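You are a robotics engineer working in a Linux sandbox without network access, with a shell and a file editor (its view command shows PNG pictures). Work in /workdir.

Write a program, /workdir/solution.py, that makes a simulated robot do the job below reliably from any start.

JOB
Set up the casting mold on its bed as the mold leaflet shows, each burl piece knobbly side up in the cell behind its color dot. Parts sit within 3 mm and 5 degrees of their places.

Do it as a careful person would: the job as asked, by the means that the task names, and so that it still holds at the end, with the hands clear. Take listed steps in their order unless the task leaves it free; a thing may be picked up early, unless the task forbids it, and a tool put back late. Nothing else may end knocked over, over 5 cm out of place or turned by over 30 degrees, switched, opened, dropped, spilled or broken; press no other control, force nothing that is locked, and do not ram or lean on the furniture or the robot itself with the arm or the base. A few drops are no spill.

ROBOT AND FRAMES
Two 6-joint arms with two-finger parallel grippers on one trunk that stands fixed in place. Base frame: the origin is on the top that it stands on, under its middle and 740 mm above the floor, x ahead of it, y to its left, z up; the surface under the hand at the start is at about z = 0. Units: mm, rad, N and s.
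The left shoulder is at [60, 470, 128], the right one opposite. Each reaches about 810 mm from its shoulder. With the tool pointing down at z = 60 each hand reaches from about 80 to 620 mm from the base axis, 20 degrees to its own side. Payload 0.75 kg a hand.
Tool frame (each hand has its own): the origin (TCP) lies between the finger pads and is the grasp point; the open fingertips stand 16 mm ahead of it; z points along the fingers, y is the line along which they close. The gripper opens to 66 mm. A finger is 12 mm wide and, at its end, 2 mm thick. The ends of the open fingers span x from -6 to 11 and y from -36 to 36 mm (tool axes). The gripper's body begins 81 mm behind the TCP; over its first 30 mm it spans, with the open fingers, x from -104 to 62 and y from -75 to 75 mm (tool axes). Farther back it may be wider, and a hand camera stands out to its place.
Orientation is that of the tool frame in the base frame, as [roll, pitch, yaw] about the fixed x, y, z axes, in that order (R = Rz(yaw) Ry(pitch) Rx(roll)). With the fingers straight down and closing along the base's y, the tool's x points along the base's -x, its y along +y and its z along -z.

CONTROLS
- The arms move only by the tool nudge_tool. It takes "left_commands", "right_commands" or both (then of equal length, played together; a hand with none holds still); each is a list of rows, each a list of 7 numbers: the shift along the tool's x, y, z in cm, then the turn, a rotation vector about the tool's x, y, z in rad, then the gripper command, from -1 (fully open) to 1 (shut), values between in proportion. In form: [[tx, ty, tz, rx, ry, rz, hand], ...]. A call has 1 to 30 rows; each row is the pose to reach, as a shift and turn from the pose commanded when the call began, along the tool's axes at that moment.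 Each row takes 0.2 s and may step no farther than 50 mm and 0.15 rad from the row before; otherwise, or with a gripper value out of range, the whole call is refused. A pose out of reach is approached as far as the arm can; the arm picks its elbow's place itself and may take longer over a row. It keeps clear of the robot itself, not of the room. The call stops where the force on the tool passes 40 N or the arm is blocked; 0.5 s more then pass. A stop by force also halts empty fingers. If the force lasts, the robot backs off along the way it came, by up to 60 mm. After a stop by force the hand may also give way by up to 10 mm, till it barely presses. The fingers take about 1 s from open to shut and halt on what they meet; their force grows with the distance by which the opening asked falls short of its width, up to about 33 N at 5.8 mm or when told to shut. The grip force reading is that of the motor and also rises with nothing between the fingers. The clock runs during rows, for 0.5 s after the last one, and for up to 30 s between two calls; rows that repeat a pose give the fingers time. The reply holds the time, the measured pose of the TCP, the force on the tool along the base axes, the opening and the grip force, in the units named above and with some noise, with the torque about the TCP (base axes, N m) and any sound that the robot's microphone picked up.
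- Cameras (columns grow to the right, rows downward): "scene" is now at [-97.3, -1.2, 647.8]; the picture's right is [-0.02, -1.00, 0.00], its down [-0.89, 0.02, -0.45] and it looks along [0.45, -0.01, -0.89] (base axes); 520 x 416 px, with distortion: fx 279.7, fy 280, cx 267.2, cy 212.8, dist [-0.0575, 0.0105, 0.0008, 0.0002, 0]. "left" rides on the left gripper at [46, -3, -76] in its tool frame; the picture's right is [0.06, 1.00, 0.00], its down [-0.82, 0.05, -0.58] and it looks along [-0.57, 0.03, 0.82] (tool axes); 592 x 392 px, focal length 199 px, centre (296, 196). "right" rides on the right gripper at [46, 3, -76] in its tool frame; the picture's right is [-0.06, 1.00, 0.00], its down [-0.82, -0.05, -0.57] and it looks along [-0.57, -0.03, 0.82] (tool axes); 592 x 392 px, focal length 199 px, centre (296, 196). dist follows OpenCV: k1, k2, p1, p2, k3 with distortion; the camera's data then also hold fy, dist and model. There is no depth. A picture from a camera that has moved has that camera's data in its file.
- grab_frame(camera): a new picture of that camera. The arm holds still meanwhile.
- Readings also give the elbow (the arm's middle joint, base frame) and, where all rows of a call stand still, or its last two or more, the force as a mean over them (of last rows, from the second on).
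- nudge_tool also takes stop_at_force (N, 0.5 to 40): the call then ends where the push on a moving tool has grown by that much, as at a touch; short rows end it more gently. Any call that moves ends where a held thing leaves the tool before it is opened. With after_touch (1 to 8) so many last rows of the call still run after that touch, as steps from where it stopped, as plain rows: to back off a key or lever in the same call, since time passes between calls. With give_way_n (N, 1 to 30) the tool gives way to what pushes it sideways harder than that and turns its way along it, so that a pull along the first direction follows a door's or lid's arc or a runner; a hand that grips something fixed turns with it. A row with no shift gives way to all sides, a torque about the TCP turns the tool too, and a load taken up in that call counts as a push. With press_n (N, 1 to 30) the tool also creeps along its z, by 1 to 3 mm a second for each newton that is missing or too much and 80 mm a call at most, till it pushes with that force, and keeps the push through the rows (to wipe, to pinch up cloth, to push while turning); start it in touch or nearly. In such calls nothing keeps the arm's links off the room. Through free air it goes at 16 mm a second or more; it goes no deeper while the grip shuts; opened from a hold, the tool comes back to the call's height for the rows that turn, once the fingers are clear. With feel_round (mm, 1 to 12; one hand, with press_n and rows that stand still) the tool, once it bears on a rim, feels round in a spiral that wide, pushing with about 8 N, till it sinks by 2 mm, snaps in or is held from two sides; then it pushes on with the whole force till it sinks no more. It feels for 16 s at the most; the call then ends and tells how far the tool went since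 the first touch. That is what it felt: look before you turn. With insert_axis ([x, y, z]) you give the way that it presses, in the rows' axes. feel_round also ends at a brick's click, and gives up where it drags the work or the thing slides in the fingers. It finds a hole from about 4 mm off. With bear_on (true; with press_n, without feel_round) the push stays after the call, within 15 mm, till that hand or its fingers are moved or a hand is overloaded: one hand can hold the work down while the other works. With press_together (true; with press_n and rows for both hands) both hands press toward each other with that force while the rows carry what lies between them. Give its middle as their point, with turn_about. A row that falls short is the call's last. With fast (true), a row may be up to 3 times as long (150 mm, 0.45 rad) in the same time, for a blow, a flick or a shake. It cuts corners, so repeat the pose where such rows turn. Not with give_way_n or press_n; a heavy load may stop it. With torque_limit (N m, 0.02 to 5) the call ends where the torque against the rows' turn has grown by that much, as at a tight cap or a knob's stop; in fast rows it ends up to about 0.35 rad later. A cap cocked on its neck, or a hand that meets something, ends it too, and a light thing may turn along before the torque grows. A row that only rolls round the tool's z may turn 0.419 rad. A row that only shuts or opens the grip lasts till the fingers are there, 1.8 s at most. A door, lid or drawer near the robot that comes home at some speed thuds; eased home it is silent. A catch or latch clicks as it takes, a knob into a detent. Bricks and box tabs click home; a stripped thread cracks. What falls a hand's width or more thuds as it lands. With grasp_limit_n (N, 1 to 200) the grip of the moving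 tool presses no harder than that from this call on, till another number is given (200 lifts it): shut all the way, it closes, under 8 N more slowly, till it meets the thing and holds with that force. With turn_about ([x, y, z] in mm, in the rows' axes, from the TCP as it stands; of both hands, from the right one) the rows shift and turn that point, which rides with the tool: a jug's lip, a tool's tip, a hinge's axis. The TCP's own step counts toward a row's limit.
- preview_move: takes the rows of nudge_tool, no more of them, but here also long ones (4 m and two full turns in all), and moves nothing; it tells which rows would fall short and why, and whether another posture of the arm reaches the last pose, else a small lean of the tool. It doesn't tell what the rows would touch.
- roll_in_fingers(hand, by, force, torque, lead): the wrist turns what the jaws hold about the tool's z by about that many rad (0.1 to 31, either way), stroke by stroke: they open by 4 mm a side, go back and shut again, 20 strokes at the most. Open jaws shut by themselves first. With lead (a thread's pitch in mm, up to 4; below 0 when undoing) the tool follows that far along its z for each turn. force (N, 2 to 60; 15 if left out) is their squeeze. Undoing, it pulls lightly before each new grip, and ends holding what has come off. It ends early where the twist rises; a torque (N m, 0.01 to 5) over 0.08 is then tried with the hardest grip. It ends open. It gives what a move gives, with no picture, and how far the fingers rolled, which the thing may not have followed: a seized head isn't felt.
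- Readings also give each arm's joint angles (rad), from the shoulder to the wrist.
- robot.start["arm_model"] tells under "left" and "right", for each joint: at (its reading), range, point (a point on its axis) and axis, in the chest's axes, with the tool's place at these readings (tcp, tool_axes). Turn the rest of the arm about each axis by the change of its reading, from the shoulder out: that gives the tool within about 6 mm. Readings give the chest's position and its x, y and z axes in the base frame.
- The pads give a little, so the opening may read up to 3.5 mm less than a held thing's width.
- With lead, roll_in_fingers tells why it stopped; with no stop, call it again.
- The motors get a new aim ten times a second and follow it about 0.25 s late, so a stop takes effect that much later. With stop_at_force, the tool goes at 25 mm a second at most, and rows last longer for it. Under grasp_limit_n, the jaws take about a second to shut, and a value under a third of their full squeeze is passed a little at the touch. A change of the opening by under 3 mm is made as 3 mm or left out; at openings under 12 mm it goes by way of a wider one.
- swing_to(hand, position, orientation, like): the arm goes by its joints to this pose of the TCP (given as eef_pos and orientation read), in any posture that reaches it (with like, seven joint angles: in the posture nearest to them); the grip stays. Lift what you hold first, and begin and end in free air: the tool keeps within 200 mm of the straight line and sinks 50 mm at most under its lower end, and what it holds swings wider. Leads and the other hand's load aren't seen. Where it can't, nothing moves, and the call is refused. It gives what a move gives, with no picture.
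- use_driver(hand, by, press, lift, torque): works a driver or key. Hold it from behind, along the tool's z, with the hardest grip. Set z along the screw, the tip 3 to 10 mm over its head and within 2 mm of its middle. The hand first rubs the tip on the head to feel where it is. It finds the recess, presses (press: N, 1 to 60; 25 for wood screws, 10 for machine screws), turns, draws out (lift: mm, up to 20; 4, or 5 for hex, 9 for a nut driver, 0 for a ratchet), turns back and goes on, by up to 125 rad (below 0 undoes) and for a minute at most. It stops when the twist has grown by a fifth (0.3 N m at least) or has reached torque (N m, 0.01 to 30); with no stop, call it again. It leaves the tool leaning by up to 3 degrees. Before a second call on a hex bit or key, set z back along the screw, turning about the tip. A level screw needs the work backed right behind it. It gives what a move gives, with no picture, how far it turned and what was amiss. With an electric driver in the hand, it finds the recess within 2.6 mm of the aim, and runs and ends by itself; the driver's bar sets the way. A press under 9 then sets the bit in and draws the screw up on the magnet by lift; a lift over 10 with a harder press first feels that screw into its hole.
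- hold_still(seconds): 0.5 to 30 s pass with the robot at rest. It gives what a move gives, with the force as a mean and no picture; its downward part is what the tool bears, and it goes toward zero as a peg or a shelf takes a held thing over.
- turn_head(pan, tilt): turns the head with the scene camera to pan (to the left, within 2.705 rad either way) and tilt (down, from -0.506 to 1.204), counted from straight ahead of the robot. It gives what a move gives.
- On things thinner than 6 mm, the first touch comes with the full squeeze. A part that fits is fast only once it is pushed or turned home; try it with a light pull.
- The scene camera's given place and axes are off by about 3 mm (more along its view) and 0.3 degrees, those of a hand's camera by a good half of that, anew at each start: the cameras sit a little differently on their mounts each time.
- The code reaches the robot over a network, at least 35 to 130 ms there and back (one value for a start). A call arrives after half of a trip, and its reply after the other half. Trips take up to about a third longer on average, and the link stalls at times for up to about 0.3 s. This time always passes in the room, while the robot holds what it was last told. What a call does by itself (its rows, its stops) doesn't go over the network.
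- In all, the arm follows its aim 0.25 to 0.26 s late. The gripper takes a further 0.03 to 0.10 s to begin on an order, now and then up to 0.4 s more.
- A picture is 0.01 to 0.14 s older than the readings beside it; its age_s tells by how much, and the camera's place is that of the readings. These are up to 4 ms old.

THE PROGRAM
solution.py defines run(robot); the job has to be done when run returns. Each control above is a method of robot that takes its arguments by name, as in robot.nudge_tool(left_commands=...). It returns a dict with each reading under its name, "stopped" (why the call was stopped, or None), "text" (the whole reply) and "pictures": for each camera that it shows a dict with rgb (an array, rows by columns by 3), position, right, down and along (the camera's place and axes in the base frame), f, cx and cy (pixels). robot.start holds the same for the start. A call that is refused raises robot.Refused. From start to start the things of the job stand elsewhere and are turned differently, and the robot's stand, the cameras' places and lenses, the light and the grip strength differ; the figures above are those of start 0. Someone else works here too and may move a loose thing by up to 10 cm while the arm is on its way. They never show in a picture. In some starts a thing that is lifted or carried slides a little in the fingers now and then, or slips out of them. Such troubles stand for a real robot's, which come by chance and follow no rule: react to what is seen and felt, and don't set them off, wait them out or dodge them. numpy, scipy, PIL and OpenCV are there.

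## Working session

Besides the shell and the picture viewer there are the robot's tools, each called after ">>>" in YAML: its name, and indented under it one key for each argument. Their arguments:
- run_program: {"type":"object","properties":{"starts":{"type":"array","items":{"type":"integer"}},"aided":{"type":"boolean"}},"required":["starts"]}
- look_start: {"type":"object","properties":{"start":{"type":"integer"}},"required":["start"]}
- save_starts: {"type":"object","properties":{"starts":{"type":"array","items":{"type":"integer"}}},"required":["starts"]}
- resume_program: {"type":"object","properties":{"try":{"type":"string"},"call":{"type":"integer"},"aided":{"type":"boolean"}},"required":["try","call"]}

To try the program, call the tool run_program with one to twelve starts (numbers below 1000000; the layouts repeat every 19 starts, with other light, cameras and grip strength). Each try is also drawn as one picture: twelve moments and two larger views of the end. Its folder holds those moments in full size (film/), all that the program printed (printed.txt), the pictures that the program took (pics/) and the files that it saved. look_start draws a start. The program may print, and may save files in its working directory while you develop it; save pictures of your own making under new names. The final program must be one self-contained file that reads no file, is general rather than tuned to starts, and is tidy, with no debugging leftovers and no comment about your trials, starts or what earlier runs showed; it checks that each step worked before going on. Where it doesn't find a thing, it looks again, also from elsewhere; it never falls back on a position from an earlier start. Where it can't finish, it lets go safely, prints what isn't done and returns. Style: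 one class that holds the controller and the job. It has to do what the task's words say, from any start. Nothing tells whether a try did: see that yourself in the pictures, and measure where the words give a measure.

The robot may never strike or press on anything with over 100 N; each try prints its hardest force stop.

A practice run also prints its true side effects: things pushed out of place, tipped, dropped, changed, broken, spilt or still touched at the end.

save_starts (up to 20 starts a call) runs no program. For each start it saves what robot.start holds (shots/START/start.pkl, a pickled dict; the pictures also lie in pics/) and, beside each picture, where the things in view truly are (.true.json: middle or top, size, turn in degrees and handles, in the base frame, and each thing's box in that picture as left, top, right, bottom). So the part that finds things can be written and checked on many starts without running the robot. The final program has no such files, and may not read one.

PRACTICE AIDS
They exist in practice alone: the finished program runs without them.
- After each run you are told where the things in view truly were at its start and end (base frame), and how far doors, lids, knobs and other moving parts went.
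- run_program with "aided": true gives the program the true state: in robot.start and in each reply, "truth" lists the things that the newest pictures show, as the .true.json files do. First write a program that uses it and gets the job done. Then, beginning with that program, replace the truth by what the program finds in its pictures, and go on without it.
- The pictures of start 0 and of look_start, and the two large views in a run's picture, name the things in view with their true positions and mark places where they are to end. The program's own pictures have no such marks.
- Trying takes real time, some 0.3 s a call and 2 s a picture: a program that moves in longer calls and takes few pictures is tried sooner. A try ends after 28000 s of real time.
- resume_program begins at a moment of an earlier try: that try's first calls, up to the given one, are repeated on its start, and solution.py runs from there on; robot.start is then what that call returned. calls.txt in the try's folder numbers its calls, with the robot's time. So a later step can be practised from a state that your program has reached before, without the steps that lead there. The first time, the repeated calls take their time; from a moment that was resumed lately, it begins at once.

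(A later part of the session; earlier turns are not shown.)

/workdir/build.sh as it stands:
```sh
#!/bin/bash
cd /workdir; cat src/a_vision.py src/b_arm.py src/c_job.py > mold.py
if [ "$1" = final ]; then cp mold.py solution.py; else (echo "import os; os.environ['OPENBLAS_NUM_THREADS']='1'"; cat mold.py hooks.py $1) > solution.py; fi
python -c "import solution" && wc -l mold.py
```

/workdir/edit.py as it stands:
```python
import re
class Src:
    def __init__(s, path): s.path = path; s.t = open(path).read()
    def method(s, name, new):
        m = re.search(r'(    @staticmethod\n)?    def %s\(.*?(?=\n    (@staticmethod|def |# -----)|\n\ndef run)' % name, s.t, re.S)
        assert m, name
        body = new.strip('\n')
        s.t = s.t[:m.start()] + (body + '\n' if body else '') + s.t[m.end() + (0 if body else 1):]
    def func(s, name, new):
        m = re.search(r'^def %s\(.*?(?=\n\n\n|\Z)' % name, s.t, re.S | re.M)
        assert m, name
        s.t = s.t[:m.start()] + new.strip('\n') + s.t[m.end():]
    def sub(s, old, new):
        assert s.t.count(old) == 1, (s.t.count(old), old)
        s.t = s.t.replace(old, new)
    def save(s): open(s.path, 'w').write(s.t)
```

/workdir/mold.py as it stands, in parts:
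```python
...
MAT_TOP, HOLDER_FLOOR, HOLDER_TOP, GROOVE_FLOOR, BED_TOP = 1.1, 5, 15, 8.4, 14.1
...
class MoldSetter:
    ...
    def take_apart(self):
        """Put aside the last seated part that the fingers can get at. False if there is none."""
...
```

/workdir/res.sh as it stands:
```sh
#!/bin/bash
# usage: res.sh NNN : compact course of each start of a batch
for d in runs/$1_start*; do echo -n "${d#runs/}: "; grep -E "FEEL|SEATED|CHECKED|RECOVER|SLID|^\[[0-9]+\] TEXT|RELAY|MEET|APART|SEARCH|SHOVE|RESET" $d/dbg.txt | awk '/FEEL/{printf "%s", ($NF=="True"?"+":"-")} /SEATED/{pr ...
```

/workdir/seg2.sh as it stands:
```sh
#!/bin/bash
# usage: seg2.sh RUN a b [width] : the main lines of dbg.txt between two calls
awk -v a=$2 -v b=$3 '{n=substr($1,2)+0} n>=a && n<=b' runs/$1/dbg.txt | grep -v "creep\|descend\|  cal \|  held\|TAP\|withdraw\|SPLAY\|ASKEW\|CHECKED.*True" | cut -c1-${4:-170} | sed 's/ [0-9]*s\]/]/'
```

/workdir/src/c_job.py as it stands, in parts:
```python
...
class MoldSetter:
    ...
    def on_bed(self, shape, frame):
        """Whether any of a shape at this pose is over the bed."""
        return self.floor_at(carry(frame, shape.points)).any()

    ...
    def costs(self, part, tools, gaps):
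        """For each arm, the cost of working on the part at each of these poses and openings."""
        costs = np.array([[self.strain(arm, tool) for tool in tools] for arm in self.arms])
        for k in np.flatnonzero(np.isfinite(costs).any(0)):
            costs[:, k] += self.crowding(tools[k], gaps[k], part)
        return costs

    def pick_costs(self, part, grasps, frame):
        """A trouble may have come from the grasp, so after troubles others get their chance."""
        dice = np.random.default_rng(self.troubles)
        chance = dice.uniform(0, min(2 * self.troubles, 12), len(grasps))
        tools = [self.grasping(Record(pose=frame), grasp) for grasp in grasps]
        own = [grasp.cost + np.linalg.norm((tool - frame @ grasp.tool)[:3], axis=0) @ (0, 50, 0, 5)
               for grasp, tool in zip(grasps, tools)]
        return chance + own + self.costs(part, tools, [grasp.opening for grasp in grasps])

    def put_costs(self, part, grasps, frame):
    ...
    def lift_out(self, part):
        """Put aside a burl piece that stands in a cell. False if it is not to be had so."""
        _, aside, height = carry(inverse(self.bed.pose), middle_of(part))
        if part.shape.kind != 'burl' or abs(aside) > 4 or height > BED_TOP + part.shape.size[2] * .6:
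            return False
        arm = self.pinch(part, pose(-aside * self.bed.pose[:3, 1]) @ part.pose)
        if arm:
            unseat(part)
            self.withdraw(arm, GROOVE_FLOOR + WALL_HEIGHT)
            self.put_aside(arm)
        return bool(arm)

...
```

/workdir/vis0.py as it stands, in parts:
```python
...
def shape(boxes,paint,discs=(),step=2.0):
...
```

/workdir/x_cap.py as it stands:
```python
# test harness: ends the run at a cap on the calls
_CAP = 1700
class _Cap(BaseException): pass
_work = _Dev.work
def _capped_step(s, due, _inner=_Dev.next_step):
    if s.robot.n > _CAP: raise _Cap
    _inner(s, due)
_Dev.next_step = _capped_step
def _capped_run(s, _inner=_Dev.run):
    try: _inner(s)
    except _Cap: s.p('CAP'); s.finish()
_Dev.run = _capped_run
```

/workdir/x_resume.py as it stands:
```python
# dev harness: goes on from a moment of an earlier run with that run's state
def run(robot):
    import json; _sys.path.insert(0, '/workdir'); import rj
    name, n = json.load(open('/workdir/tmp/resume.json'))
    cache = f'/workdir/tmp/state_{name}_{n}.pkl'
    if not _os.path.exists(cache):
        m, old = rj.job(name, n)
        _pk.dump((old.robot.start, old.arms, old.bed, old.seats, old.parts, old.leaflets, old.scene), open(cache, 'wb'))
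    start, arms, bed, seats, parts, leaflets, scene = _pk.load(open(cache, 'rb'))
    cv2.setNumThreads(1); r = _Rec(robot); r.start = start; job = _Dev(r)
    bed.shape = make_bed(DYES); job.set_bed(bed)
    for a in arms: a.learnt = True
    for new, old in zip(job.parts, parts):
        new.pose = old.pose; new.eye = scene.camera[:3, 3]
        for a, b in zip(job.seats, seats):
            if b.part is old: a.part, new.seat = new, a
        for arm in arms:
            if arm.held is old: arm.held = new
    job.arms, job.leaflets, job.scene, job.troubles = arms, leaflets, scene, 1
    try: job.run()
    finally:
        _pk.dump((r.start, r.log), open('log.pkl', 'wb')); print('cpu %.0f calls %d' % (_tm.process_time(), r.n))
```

>>> resume_program:
  try: "055_start137"
  call: 929

```text
start 137: the program ran to its end; ended at 5174 s after 2229 calls; force stops 0; side effects: none; picture: runs/068_start137/film.png
truly, at the start (base frame, mm): slotted side wall middle [257.0, 218.0, 23.0], turned -79.0 degrees; red clamp yoke middle [487.0, 367.0, 20.0], turned -46.0 degrees; slotted side wall middle [139.0, 72.0, 23.0], turned -109.0 degrees; red clamp yoke middle [384.0, 81.0, 20.0], turned 159.0 degrees; white mold divider middle [102.0, -56.0, 25.0], turned -87.0 degrees; white mold divider middle [105.0, -100.0, 25.0], turned -87.0 degrees; white mold divider middle [107.0, -144.0, 25.0], turned -87.0 degrees; white mold divider middle [110.0, -188.0, 25.0], turned -87.0 degrees; blue burl piece middle [402.0, -266.0, 17.0], turned -87.0 degrees; orange burl piece middle [210.0, -369.0, 17.0], turned 146.0 degrees; purple burl piece middle [360.0, -114.0, 17.0], turned 143.0 degrees; mold leaflet middle [523.0, 66.0, 133.0], turned -90.0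 degrees; divider holder middle [106.0, -122.0, 8.0], turned -87.0 degrees
truly, at the end (base frame, mm): slotted side wall middle [219.0, 1.0, 31.0], turned -90.0 degrees; red clamp yoke middle [260.0, -73.0, 47.0], turned 89.0 degrees; slotted side wall middle [301.0, 0.0, 31.0], turned 90.0 degrees; red clamp yoke middle [260.0, 73.0, 47.0], turned 89.0 degrees; white mold divider middle [261.0, -19.0, 34.0], turned 90.0 degrees; white mold divider middle [261.0, 19.0, 34.0], turned -90.0 degrees; white mold divider middle [261.0, -57.0, 34.0], turned -91.0 degrees; white mold divider middle [261.0, 57.0, 34.0], turned -90.0 degrees; blue burl piece middle [260.0, 38.0, 31.0], turned 90.0 degrees; orange burl piece middle [261.0, 0.0, 31.0], turned -91.0 degrees; purple burl piece middle [259.0, -39.0, 31.0], turned 90.0 degrees; white oil strainer middle [253.0, 490.0, 21.0], turned -90.0 degrees; red exhaust valve middle [253.0, 535.0, 17.0], turned -90.0 degrees; small steel washer middle [195.0, 555.0, 21.0], turned -90.0 degrees; short green vane middle [253.0, 580.0, 20.0], turned 0.0 degrees; pump parts board middle [225.0, 595.0, 12.0], turned -90.0 degrees
Trouble: out of place: divider 2, divider 3, divider 4, left yoke
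Trouble: out of place: divider 1
Trouble: the fingers missed the divider
Trouble: out of place: far wall
Trouble: the fingers met something at the wall
Trouble: there is no way to move the divider
Trouble: there is no way to move the divider
Trouble: the right arm stopped: stopped in row 9 (right hand): the arm was blocked (hand on something outside); the commanded pose is now the measured one
Trouble: the wall is not where it was seen
Trouble: there is no way to move the divider
Trouble: the wall is not as it was seen
Trouble: out of place: orange burl piece
Trouble: the burl is not as it was seen
Trouble: the burl is not as it was seen
The mold is set up.
cpu 142 calls 2229
```

```bash
cd /workdir; ./res.sh 068; ./seg2.sh 068_start137 30 1150 150 | grep -v "grip\|CHECKED\|SLID" | grep -v "ident .* True" | cut -c1-140 | head -100
```

```text
068_start137: ??????????????????????R[56] ??????R[75] ??down R[158] ?????R[180] ?d1! d1! apart reset reset reset R[277] ?down apart reset reset reset shove R[373] ??apart reset reset reset shove R[437] ??apart reset reset reset shove TR[550] ??R[571] ??apart reset reset reset shove R[653] ??R[673] ????R[692] ?apart down ~meet down apart R[847] apart shove meet down R[961] ob reset bb apart down meet down d1! d1! apart down d1! d1! down d2 apart down ~+nw meet Tdown ~+fw ~+d1 ~+d2 +d3 +d4 bb ob pb ~+ly +ry 
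[41] survey [256.06  -1.41] [('yoke', ([257, -74, 46], 1))]
[56] RECOVER out of place: divider 2, divider 3, divider 4, left yoke 
[60] survey [256.06  -1.41] [('divider', ([256, 11, 34], 1)), ('divider', None), ('divider', None), ('yoke', ([256, 67, 46], 1)), ('yoke', (
[75] RECOVER out of place: divider 1 
[79] survey [256.06  -1.41] [('divider', None), ('divider', ([256, 11, 34], 1)), ('divider', None), ('divider', None), ('yoke', ([256, 67, 4
[86] plan yoke [257. -74.] right FALLEN cost 5 lean 0 w 13.6 0.1s
[89] plan yoke [256. -64.] right FALLEN cost 21 lean 0 w 13.6 0.1s
[116] RELAY [150.41 -30.55]
[140] survey [256.06  -1.41] [('divider', ([258, -62, 34], 1)), ('divider', ([256, 11, 34], 1)), ('divider', ([248, 53, 34], 1)), ('divider'
[140] plan divider [248.  53.] left FALLEN cost inf lean 0 w 8.0 0.0s
[143] plan divider [252.  99.] left FALLEN cost 19 lean 0 w 39.0 0.0s
[158] RECOVER the fingers missed the divider 
[163] survey [256.06  -1.41] [('divider', ([258, -62, 34], 1)), ('divider', ([256, 11, 34], 1)), ('divider', ([248, 53, 34], 1)), ('divider'
[180] RECOVER out of place: far wall 
[184] survey [256.06  -1.41] [('wall', ([297, -5, 31], 1)), ('divider', ([258, -62, 34], 1)), ('divider', ([256, 11, 34], 1)), ('divider', (
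[191] plan divider [248.  53.] left FALLEN cost inf lean 0 w 8.0 0.0s
[198] SEATED divider 1 False ['0/0', '16/19']  [-0.66  6.08 -0.74  2.95 -0.75 -0.61]
[201] SEATED divider 1 False ['5/31', '0/0']  [-0.66  6.08 -0.74  2.95 -0.75 -0.61]
[201] plan divider [256.  50.] left FALLEN cost inf lean 0 w 8.0 0.0s
[201] LIFTOUT divider False
[201] APART
[201] plan burl [256. -39.] left FALLEN cost inf lean 0 w 25.0 0.0s
[201] RESET [0. 0. 0.]
[221] PINCHED None
[221] LIFTOUT burl False
[221] plan burl [256.  -1.] left FALLEN cost inf lean 0 w 25.0 0.0s
[221] RESET [0. 0. 0.]
[245] PINCHED None
[245] LIFTOUT burl False
[245] plan burl [256.  37.] left FALLEN cost inf lean 0 w 25.0 0.0s
[245] RESET [0. 0. 0.]
[269] PINCHED None
[269] LIFTOUT burl False
[269] plan wall [215.  -2.] left FALLEN cost 119 lean 42 w 12.0 0.1s
[269] plan wall [215.  -2.] left FALLEN cost 119 lean 42 w 12.0 0.1s
[277] RECOVER the fingers met something at the wall 
[283] survey [256.06  -1.41] [('wall', ([215, -4, 35], 1)), ('wall', ([297, -5, 31], 1)), ('divider', ([258, -62, 34], 1)), ('divider', ([25
[292] plan yoke [256.  67.] left FALLEN cost 12 lean 30 w 13.6 0.1s
[296] plan yoke [254.  61.] left FALLEN cost 9 lean 30 w 13.6 0.1s
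[323] RELAY [122.9  101.65]
[345] survey [256.06  -1.41] [('wall', ([215, -4, 35], 1)), ('wall', ([297, -5, 31], 1)), ('divider', ([258, -62, 34], 1)), ('divider', ([25
[345] plan divider [256.  50.] left FALLEN cost inf lean 0 w 8.0 0.0s
[349] plan divider [256.  44.] left FALLEN cost inf lean 0 w 8.0 0.0s
[349] LIFTOUT divider False
[349] APART
[349] plan burl [256. -39.] left FALLEN cost inf lean 0 w 25.0 0.0s
[349] RESET [0. 0. 0.]
[373] PINCHED None
[373] LIFTOUT burl False
[373] plan burl [256.  -1.] left FALLEN cost inf lean 0 w 25.0 0.0s
[373] RESET [0. 0. 0.]
[373] PINCHED None
[373] LIFTOUT burl False
[373] plan burl [256.  37.] left FALLEN cost inf lean 0 w 25.0 0.0s
[373] RESET [0. 0. 0.]
[373] PINCHED None
[373] LIFTOUT burl False
[373] APARTED False
[373] SHOVE divider [256.  45.  33.]
[373] SHOVED False
[373] RECOVER there is no way to move the divider 
[378] survey [256.06  -1.41] [('wall', ([215, -4, 35], 1)), ('wall', ([297, -5, 31], 1)), ('divider', ([258, -62, 34], 1)), ('divider', ([25
[386] plan divider [256.  11.] left FALLEN cost inf lean 0 w 8.0 0.0s
[390] plan divider [256.   8.] left FALLEN cost inf lean 0 w 8.0 0.0s
[390] LIFTOUT divider False
[390] APART
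[390] plan burl [256. -39.] left FALLEN cost inf lean 0 w 25.0 0.0s
[390] RESET [0. 0. 0.]
[412] PINCHED None
[412] LIFTOUT burl False
[412] plan burl [256.  -1.] left FALLEN cost inf lean 0 w 25.0 0.0s
[412] RESET [0. 0. 0.]
[412] PINCHED None
[412] LIFTOUT burl False
[412] plan burl [256.  37.] left FALLEN cost inf lean 0 w 25.0 0.0s
[412] RESET [0. 0. 0.]
[437] PINCHED None
[437] LIFTOUT burl False
[437] APARTED False
[437] SHOVE divider [256.   8.  34.]
[437] SHOVED False
[437] RECOVER there is no way to move the divider 
[442] survey [256.06  -1.41] [('wall', ([215, -4, 35], 1)), ('wall', ([297, -5, 31], 1)), ('divider', ([258, -62, 34], 1)), ('divider', None
[451] plan divider [258. -62.] left FALLEN cost inf lean 0 w 8.0 0.0s
[454] plan divider [258. -69.] left FALLEN cost inf lean 0 w 8.0 0.0s
[454] LIFTOUT divider False
[454] APART
[454] plan burl [256. -39.] left FALLEN cost inf lean 0 w 25.0 0.0s
[454] RESET [0. 0. 0.]
[476] PINCHED None
[476] LIFTOUT burl False
[476] plan burl [256.  -1.] left FALLEN cost inf lean 0 w 25.0 0.0s
[476] RESET [0. 0. 0.]
[503] PINCHED None
[503] LIFTOUT burl False
[503] plan burl [256.  37.] left FALLEN cost inf lean 0 w 25.0 0.0s
[503] RESET [0. 0. 0.]
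[530] PINCHED None
[530] LIFTOUT burl False
[530] APARTED False
```

```bash
cd /workdir && grep -n "CENTRED\|plan yoke" runs/056_start141/dbg.txt | cut -c1-120; cat rj.py | head -30; ./seg2.sh 068_start137 530 1200 150 | grep -v "grip\|CHECKED\|SLID\|RESET\|LIFTOUT.*False\|survey\|plan burl.*inf" | grep -v "ident .* True" | cut -c1-110 | head -70
```

```text
554:[616 974s] CENTRED blu 1.3 [-1.1  0.4  0.1] 
635:[708 1109s] CENTRED ora 0.6 [-0.5  0.1 -1.6] 
685:[763 1185s] CENTRED pur 0.9 [ 0.9 -0.4 -1.8] 
686:[763 1185s] plan yoke [376. 264.] left left yoke cost 17 lean 20 w 13.6 0.3s
689:[767 1196s] plan yoke [376. 265.] left left yoke cost 17 lean 20 w 13.6 0.3s
759:[840 1308s] plan yoke [490. 307.] left [148.41 -27.02] cost 31 lean 0 w 13.6 2.6s
762:[844 1318s] plan yoke [489. 307.] left [148.41 -27.02] cost 31 lean 0 w 13.6 2.5s
787:[876 1368s] plan yoke [149. -27.] right right yoke cost 16 lean 0 w 13.6 0.2s
790:[883 1380s] plan yoke [149. -27.] right right yoke cost 15 lean 0 w 13.6 0.2s
"""rj.job(run, n): the run's own program replayed up to call n; returns (module, job)"""
import pickle, importlib.util
def job(run, upto):
    start, log = pickle.load(open(f'/workdir/runs/{run}/log.pkl', 'rb'))
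    spec = importlib.util.spec_from_file_location('old', f'/workdir/runs/{run}/solution.py'); m = importlib.util.module_from_spec(spec); spec.loader.exec_module(m)
    class End(BaseException): pass
    class Fake:
        class Refused(Exception): pass
        def __init__(s): s.start = start; s.n = 0; s.t = 0; s.truth = None
        def __getattr__(s, name):
            def call(**kw):
                if s.n >= upto or log[s.n][0] != name: raise End
                s.n += 1; return log[s.n - 1][2]
            return call
    m._log = m._overlay = lambda *a, **k: None
    j = m._Dev(Fake())
    try: j.run()
    except End: pass
    return m, j
[530] PINCHED None
[530] APARTED False
[530] SHOVE divider [258. -69.  34.]
[550] TEXT time: 2405.9 | left_eef_pos: [250.7, 504.0, 179.6] | left_orientation: [3.11, 0.017, 3.091] | left_
[550] RECOVER the right arm stopped: stopped in row 9 (right hand): the arm was blocked (hand on something out
[565] plan wall [297.  -5.] right FALLEN cost 44 lean 0 w 12.0 0.1s
[568]   ident wall False 28 ['101/203', '66/143', '35/104'] [0. 0. 0. 0. 0. 0.] z 8.5 up [-0.03  0.04 57.3 ]
[571]   ident wall False 28 ['22/64', '23/71', '34/94'] [0. 0. 0. 0. 0. 0.] z 8.5 up [-0.03  0.04 57.3 ]
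[571] RECOVER the wall is not where it was seen 
[582] plan divider [170.  36.] left FALLEN cost 18 lean 0 w 8.0 0.0s
[586] plan divider [209.  31.] left FALLEN cost inf lean 0 w 39.0 0.0s
[586] APART
[612] PINCHED None
[633] PINCHED None
[653] PINCHED None
[653] APARTED False
[653] SHOVE divider [193.  33.  10.]
[653] SHOVED False
[653] RECOVER there is no way to move the divider 
[667] plan wall [215.  -5.] right FALLEN cost 44 lean 0 w 12.0 0.1s
[670] plan wall [177.   1.] right FALLEN cost 40 lean 0 w 46.0 0.1s
[673] RECOVER the wall is not as it was seen 
[692] RECOVER out of place: orange burl piece 
[703] plan divider [240. -95.] right FALLEN cost 10 lean 20 w 8.0 0.0s
[706] plan divider [ 261. -104.] left FALLEN cost inf lean 0 w 39.0 0.0s
[706] APART
[706] plan burl [256. -39.] right FALLEN cost 9 lean -12 w 58.0 0.0s
[706] plan burl [256. -39.] right FALLEN cost 9 lean -12 w 58.0 0.0s
[743] RELAY [ 182.04 -143.25]
[768] APARTED True
[768] plan divider [240. -95.] right FALLEN cost 10 lean 20 w 8.0 0.0s
[771] plan divider [ 261. -104.] right FALLEN cost 15 lean 0 w 39.0 0.0s
[802] MEET right [300. -12. 138.] grasp [30. -0. 32.] 8.0 0.2s
[808]   taker sees 116/156 [-0.55  3.54  1.27  0.32  1.92 -2.34]
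[811]   taker sees 95/146 [-0.61 -1.09  0.35  0.08 -1.25  1.53]
[817] RELAY [216.63 154.72]
[833] plan divider [240. -96.] right FALLEN cost 10 lean 20 w 8.0 0.0s
[839]   ident divider False 26 ['21/50', '20/49', '32/82'] [0. 0. 0. 0. 0. 0.] z 14.1 up [ 0.  -0.  57.3]
[842] plan divider [ 240. -107.] left FALLEN cost inf lean 0 w 8.0 0.0s
[842] APART
[842] plan burl [256.  37.] left FALLEN cost 10 lean 20 w 58.0 0.0s
[842] plan burl [256.  37.] left FALLEN cost 10 lean 20 w 58.0 0.0s
[847]   ident burl False 18 ['33/80', '42/110', '37/107'] [0. 0. 0. 0. 0. 0.] z 14.1 up [ 0.   0.  57.3]
[847] RECOVER the burl is not as it was seen 
[851] plan wall [194. -12.] left FALLEN cost 17 lean 0 w 12.0 0.1s
[854] plan wall [217. -13.] left FALLEN cost inf lean 0 w 46.0 0.0s
[854] APART
[854] APARTED False
[854] SHOVE wall [194. -12.  20.]
[877] SHOVED True
[877] plan wall [166. -67.] right FALLEN cost 30 lean -0 w 46.0 0.0s
[881] plan wall [211. -72.] right FALLEN cost 33 lean -0 w 46.0 0.0s
[917] MEET right [197. 156. 134.] grasp [-31.   0.  35.] 12.0 0.3s
[924]   taker sees 267/353 [ 0.71 -0.93  2.48 -0.08 -1.69  0.58]
[927]   taker sees 180/231 [-0.22  0.05  0.11  0.72  0.39 -0.01]
[932] RELAY [116.19 182.43]
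[951] plan burl [255.  -8.] left FALLEN cost 12 lean 20 w 58.0 0.0s
[956] plan burl [263. -39.] right FALLEN cost 10 lean 0 w 31.0 0.0s
[961] RECOVER the burl is not as it was seen 
[966] plan burl [253.  -9.] left FALLEN cost 15 lean -24 w 58.0 0.0s
[972] SEATED orange burl piece True ['73/80', '78/86'] 0.85 [-0.01 -6.8   0.    0.01  0.    9.01]
[996] PINCHED left
[1019] CENTRED ora 0.8 [-0.2 -0.8 -0.3] 
[1019] plan burl [256.  37.] left FALLEN cost 8 lean -24 w 58.0 0.0s
[1026] SEATED blue burl piece True ['76/80', '76/80'] 0.90 [-0.78 -1.    0.01  0.   -0.   -0.37]
[1029] CENTRED blu 1.4 [-1.2 -0.7 -0.2] 
[1029] plan divider [253. -26.] left FALLEN cost inf lean 0 w 8.0 0.0s
[1034] plan divider [263. -13.] left FALLEN cost inf lean 0 w 39.0 0.0s
[1034] APART
[1034] plan burl [256.  -2.] right FALLEN cost 41 lean 20 w 58.0 0.0s
```

```bash
cd /workdir && echo '["056_start141", 763]' > tmp/resume.json && python - <<'EOF'
s=open('/workdir/x_resume.py').read()
s=s.replace("    try: job.run()\n", """    try:
        job.ref = None
        for _ in range(4): job.take_apart()
        job.run()
""")
open('/workdir/tmp/x_apart.py','w').write(s+open('/workdir/x_cap.py').read().replace('1700','900'))
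EOF
./build.sh tmp/x_apart.py
```

```text
1977 mold.py
```

>>> resume_program:
  try: "056_start141"
  call: 763

```text
start 141: the program crashed; ended at 1409 s after 127 calls; force stops 0; side effects: cm divider2 is still touched; cm divider3 is still touched; picture: runs/069_start141/film.png
truly, at the start (base frame, mm): slotted side wall middle [184.0, 54.0, 23.0], turned 77.0 degrees; red clamp yoke middle [491.0, 306.0, 20.0], turned 163.0 degrees; slotted side wall middle [201.0, 290.0, 23.0], turned -88.0 degrees; red clamp yoke middle [378.0, 263.0, 20.0], turned 92.0 degrees; white mold divider middle [191.0, -227.0, 25.0], turned -101.0 degrees; white mold divider middle [183.0, -270.0, 25.0], turned -101.0 degrees; white mold divider middle [174.0, -313.0, 25.0], turned -101.0 degrees; white mold divider middle [166.0, -356.0, 25.0], turned -101.0 degrees; blue burl piece middle [297.0, -304.0, 17.0], turned -53.0 degrees; orange burl piece middle [319.0, -374.0, 17.0], turned -71.0 degrees; purple burl piece middle [388.0, -226.0, 17.0], turned -71.0 degrees; mold leaflet middle [571.0, -50.0, 133.0], turned -89.0 degrees; divider holder middle [178.0, -291.0, 8.0], turned -101.0 degrees; red rim gasket middle [310.0, -790.0, 5.0], turned -90.0 degrees
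truly, at the end (base frame, mm): slotted side wall middle [351.0, -49.0, 31.0], turned 90.0 degrees; red clamp yoke middle [491.0, 306.0, 20.0], turned 163.0 degrees; slotted side wall middle [269.0, -49.0, 31.0], turned -90.0 degrees; red clamp yoke middle [378.0, 263.0, 20.0], turned 92.0 degrees; white mold divider middle [310.0, -106.0, 34.0], turned 90.0 degrees; white mold divider middle [310.0, -69.0, 34.0], turned 90.0 degrees; white mold divider middle [310.0, -30.0, 34.0], turned 90.0 degrees; white mold divider middle [310.0, 7.0, 34.0], turned 90.0 degrees; blue burl piece middle [309.0, -11.0, 31.0], turned -90.0 degrees; orange burl piece middle [184.0, -47.0, 17.0], turned 113.0 degrees; purple burl piece middle [147.0, 20.0, 17.0], turned 168.0 degrees; red exhaust valve middle [303.0, 485.0, 17.0], turned -90.0 degrees; short green vane middle [303.0, 530.0, 20.0], turned 0.0 degrees; white oil strainer middle [303.0, 440.0, 21.0], turned -90.0 degrees; pump parts board middle [275.0, 545.0, 12.0], turned -90.0 degrees; short green vane middle [303.0, 570.0, 20.0], turned 0.0 degrees
cpu 28 calls 127
Traceback (most recent call last):
  File "solution.py", line 2140, in run
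    for _ in range(4): job.take_apart()
                       ~~~~~~~~~~~~~~^^
  File "solution.py", line 2100, in _dev_apart
    s.p('APART'); r = _apart(s); s.p('APARTED', r); return r
                      ~~~~~~^^^
  File "solution.py", line 1882, in take_apart
    self.move(part, [])
    ~~~~~~~~~^^^^^^^^^^
  File "solution.py", line 1851, in move
    grasp = self.take(arm, part, plan.grasp)
  File "solution.py", line 2048, in take
    g = super().take(*a); s.ref = None; return g
  File "solution.py", line 1441, in take
    self.grip(arm, part, part.pose, grasp)
    ~~~~~~~~~^^^^^^^^^^^^^^^^^^^^^^^^^^^^^
  File "solution.py", line 2077, in grip
    try: super().grip(arm, part, frame, grasp)
         ~~~~~~~~~~~~^^^^^^^^^^^^^^^^^^^^^^^^^
  File "solution.py", line 1452, in grip
    raise Trouble(f'the fingers missed the {part.shape.kind}')
<run_path>.Trouble: the fingers missed the burl
```

```bash
cd /workdir && cat > e76.py <<'EOF'
from edit import Src
s = Src('src/c_job.py')
s.sub("""        return chance + own + self.costs(part, tools, [grasp.opening for grasp in grasps])
""", """        gaps = [[grasp.opening for grasp in grasps]]
        if self.on_bed(part.shape, frame):  # open fingers may stand round a divider too
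            gaps.append([grasp.width + 10 for grasp in grasps])
        return chance + own + np.max([self.costs(part, tools, each) for each in gaps], axis=0)
""")
s.sub("""        if part.shape.kind != 'burl' or abs(aside) > 4 or height > BED_TOP + part.shape.size[2] * .6:
""", """        if part.shape.kind != 'burl' or abs(aside) > 4 or height > BED_TOP + 19:
""")
s.save()
EOF
python e76.py; sed -i 's/        for _ in range(4): job.take_apart()/        for _ in range(4):\n            try: job.take_apart()\n            except Trouble as t: job.p("RECOVER", t); break/' tmp/x_apart.py; ./build.sh tmp/x_apart.py; ./seg2.sh 069_start141 0 130 130 | grep -v "LIFTOUT.*False" | head -30
```

```text
1980 mold.py
[0] APART
[0] plan burl [310. -88.] left FALLEN cost inf lean 0 w 25.0 0.0s
[0] RESET [0.9 0.  0. ]
[22]   grip right 57.0 of 58.0 [-0.1 -0.1  6.5  0.2 -0.1 -0. ]
[22] PINCHED right
[41] RELAY [146.98  18.66]
[58] LIFTOUT burl True
[58] APARTED True
[58] APART
[58] plan burl [309. -50.] left FALLEN cost inf lean 0 w 25.0 0.0s
[58] RESET [-0.5 -0.   0. ]
[80]   grip right 57.0 of 58.0 [-0.9 -0.6  6.8  0.1  0.2 -0. ]
[80] PINCHED right
[99] RELAY [182.57 -47.53]
[114] LIFTOUT burl True
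[114] APARTED True
[114] APART
[114] plan burl [308. -11.] right FALLEN cost 22 lean 20 w 25.0 0.0s
[114] plan burl [308. -11.] right FALLEN cost 22 lean 20 w 25.0 0.0s
[118]   ident burl True 2 ['68/80', '49/80'] [ 0.25 -0.26  0.1  -0.02  0.01 -0.21] z 14.2 up [ 0.01  0.02 57.3 ]
[127]   grip right 44.2 of 25.0 [ 0.3 -0.1  0.1 -0.1 -0.1 -0. ]
```

>>> resume_program:
  try: "056_start141"
  call: 763

```text
start 141: the program ran to its end; ended at 2453 s after 801 calls; force stops 0; side effects: none; picture: runs/070_start141/film.png
truly, at the start (base frame, mm): slotted side wall middle [184.0, 54.0, 23.0], turned 77.0 degrees; red clamp yoke middle [491.0, 306.0, 20.0], turned 163.0 degrees; slotted side wall middle [201.0, 290.0, 23.0], turned -88.0 degrees; red clamp yoke middle [378.0, 263.0, 20.0], turned 92.0 degrees; white mold divider middle [191.0, -227.0, 25.0], turned -101.0 degrees; white mold divider middle [183.0, -270.0, 25.0], turned -101.0 degrees; white mold divider middle [174.0, -313.0, 25.0], turned -101.0 degrees; white mold divider middle [166.0, -356.0, 25.0], turned -101.0 degrees; blue burl piece middle [297.0, -304.0, 17.0], turned -53.0 degrees; orange burl piece middle [319.0, -374.0, 17.0], turned -71.0 degrees; purple burl piece middle [388.0, -226.0, 17.0], turned -71.0 degrees; mold leaflet middle [571.0, -50.0, 133.0], turned -89.0 degrees; divider holder middle [178.0, -291.0, 8.0], turned -101.0 degrees; red rim gasket middle [310.0, -790.0, 5.0], turned -90.0 degrees
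truly, at the end (base frame, mm): slotted side wall middle [351.0, -51.0, 31.0], turned 90.0 degrees; red clamp yoke middle [310.0, -124.0, 47.0], turned -90.0 degrees; slotted side wall middle [269.0, -51.0, 31.0], turned -90.0 degrees; red clamp yoke middle [310.0, 23.0, 47.0], turned -90.0 degrees; white mold divider middle [310.0, -108.0, 34.0], turned 90.0 degrees; white mold divider middle [310.0, -70.0, 34.0], turned 90.0 degrees; white mold divider middle [310.0, -32.0, 34.0], turned 90.0 degrees; white mold divider middle [310.0, 6.0, 34.0], turned 90.0 degrees; blue burl piece middle [311.0, -11.0, 31.0], turned -90.0 degrees; orange burl piece middle [310.0, -50.0, 31.0], turned 90.0 degrees; purple burl piece middle [310.0, -88.0, 31.0], turned 88.0 degrees; red exhaust valve middle [303.0, 485.0, 17.0], turned -90.0 degrees; short green vane middle [303.0, 530.0, 20.0], turned 0.0 degrees; white oil strainer middle [303.0, 440.0, 21.0], turned -90.0 degrees; pump parts board middle [275.0, 545.0, 12.0], turned -90.0 degrees; short green vane middle [303.0, 570.0, 20.0], turned 0.0 degrees
The mold is set up.
cpu 43 calls 801
```

```bash
cd /workdir && ./res.sh 070 && ./build.sh x_cap.py && rm -rf keep/src_070 && cp -r src keep/src_070
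```

```text
070_start141: apart reset down apart reset down apart reset down apart down +d4 bb reset ob reset ~pb reset +ly down +ry 
1980 mold.py
```

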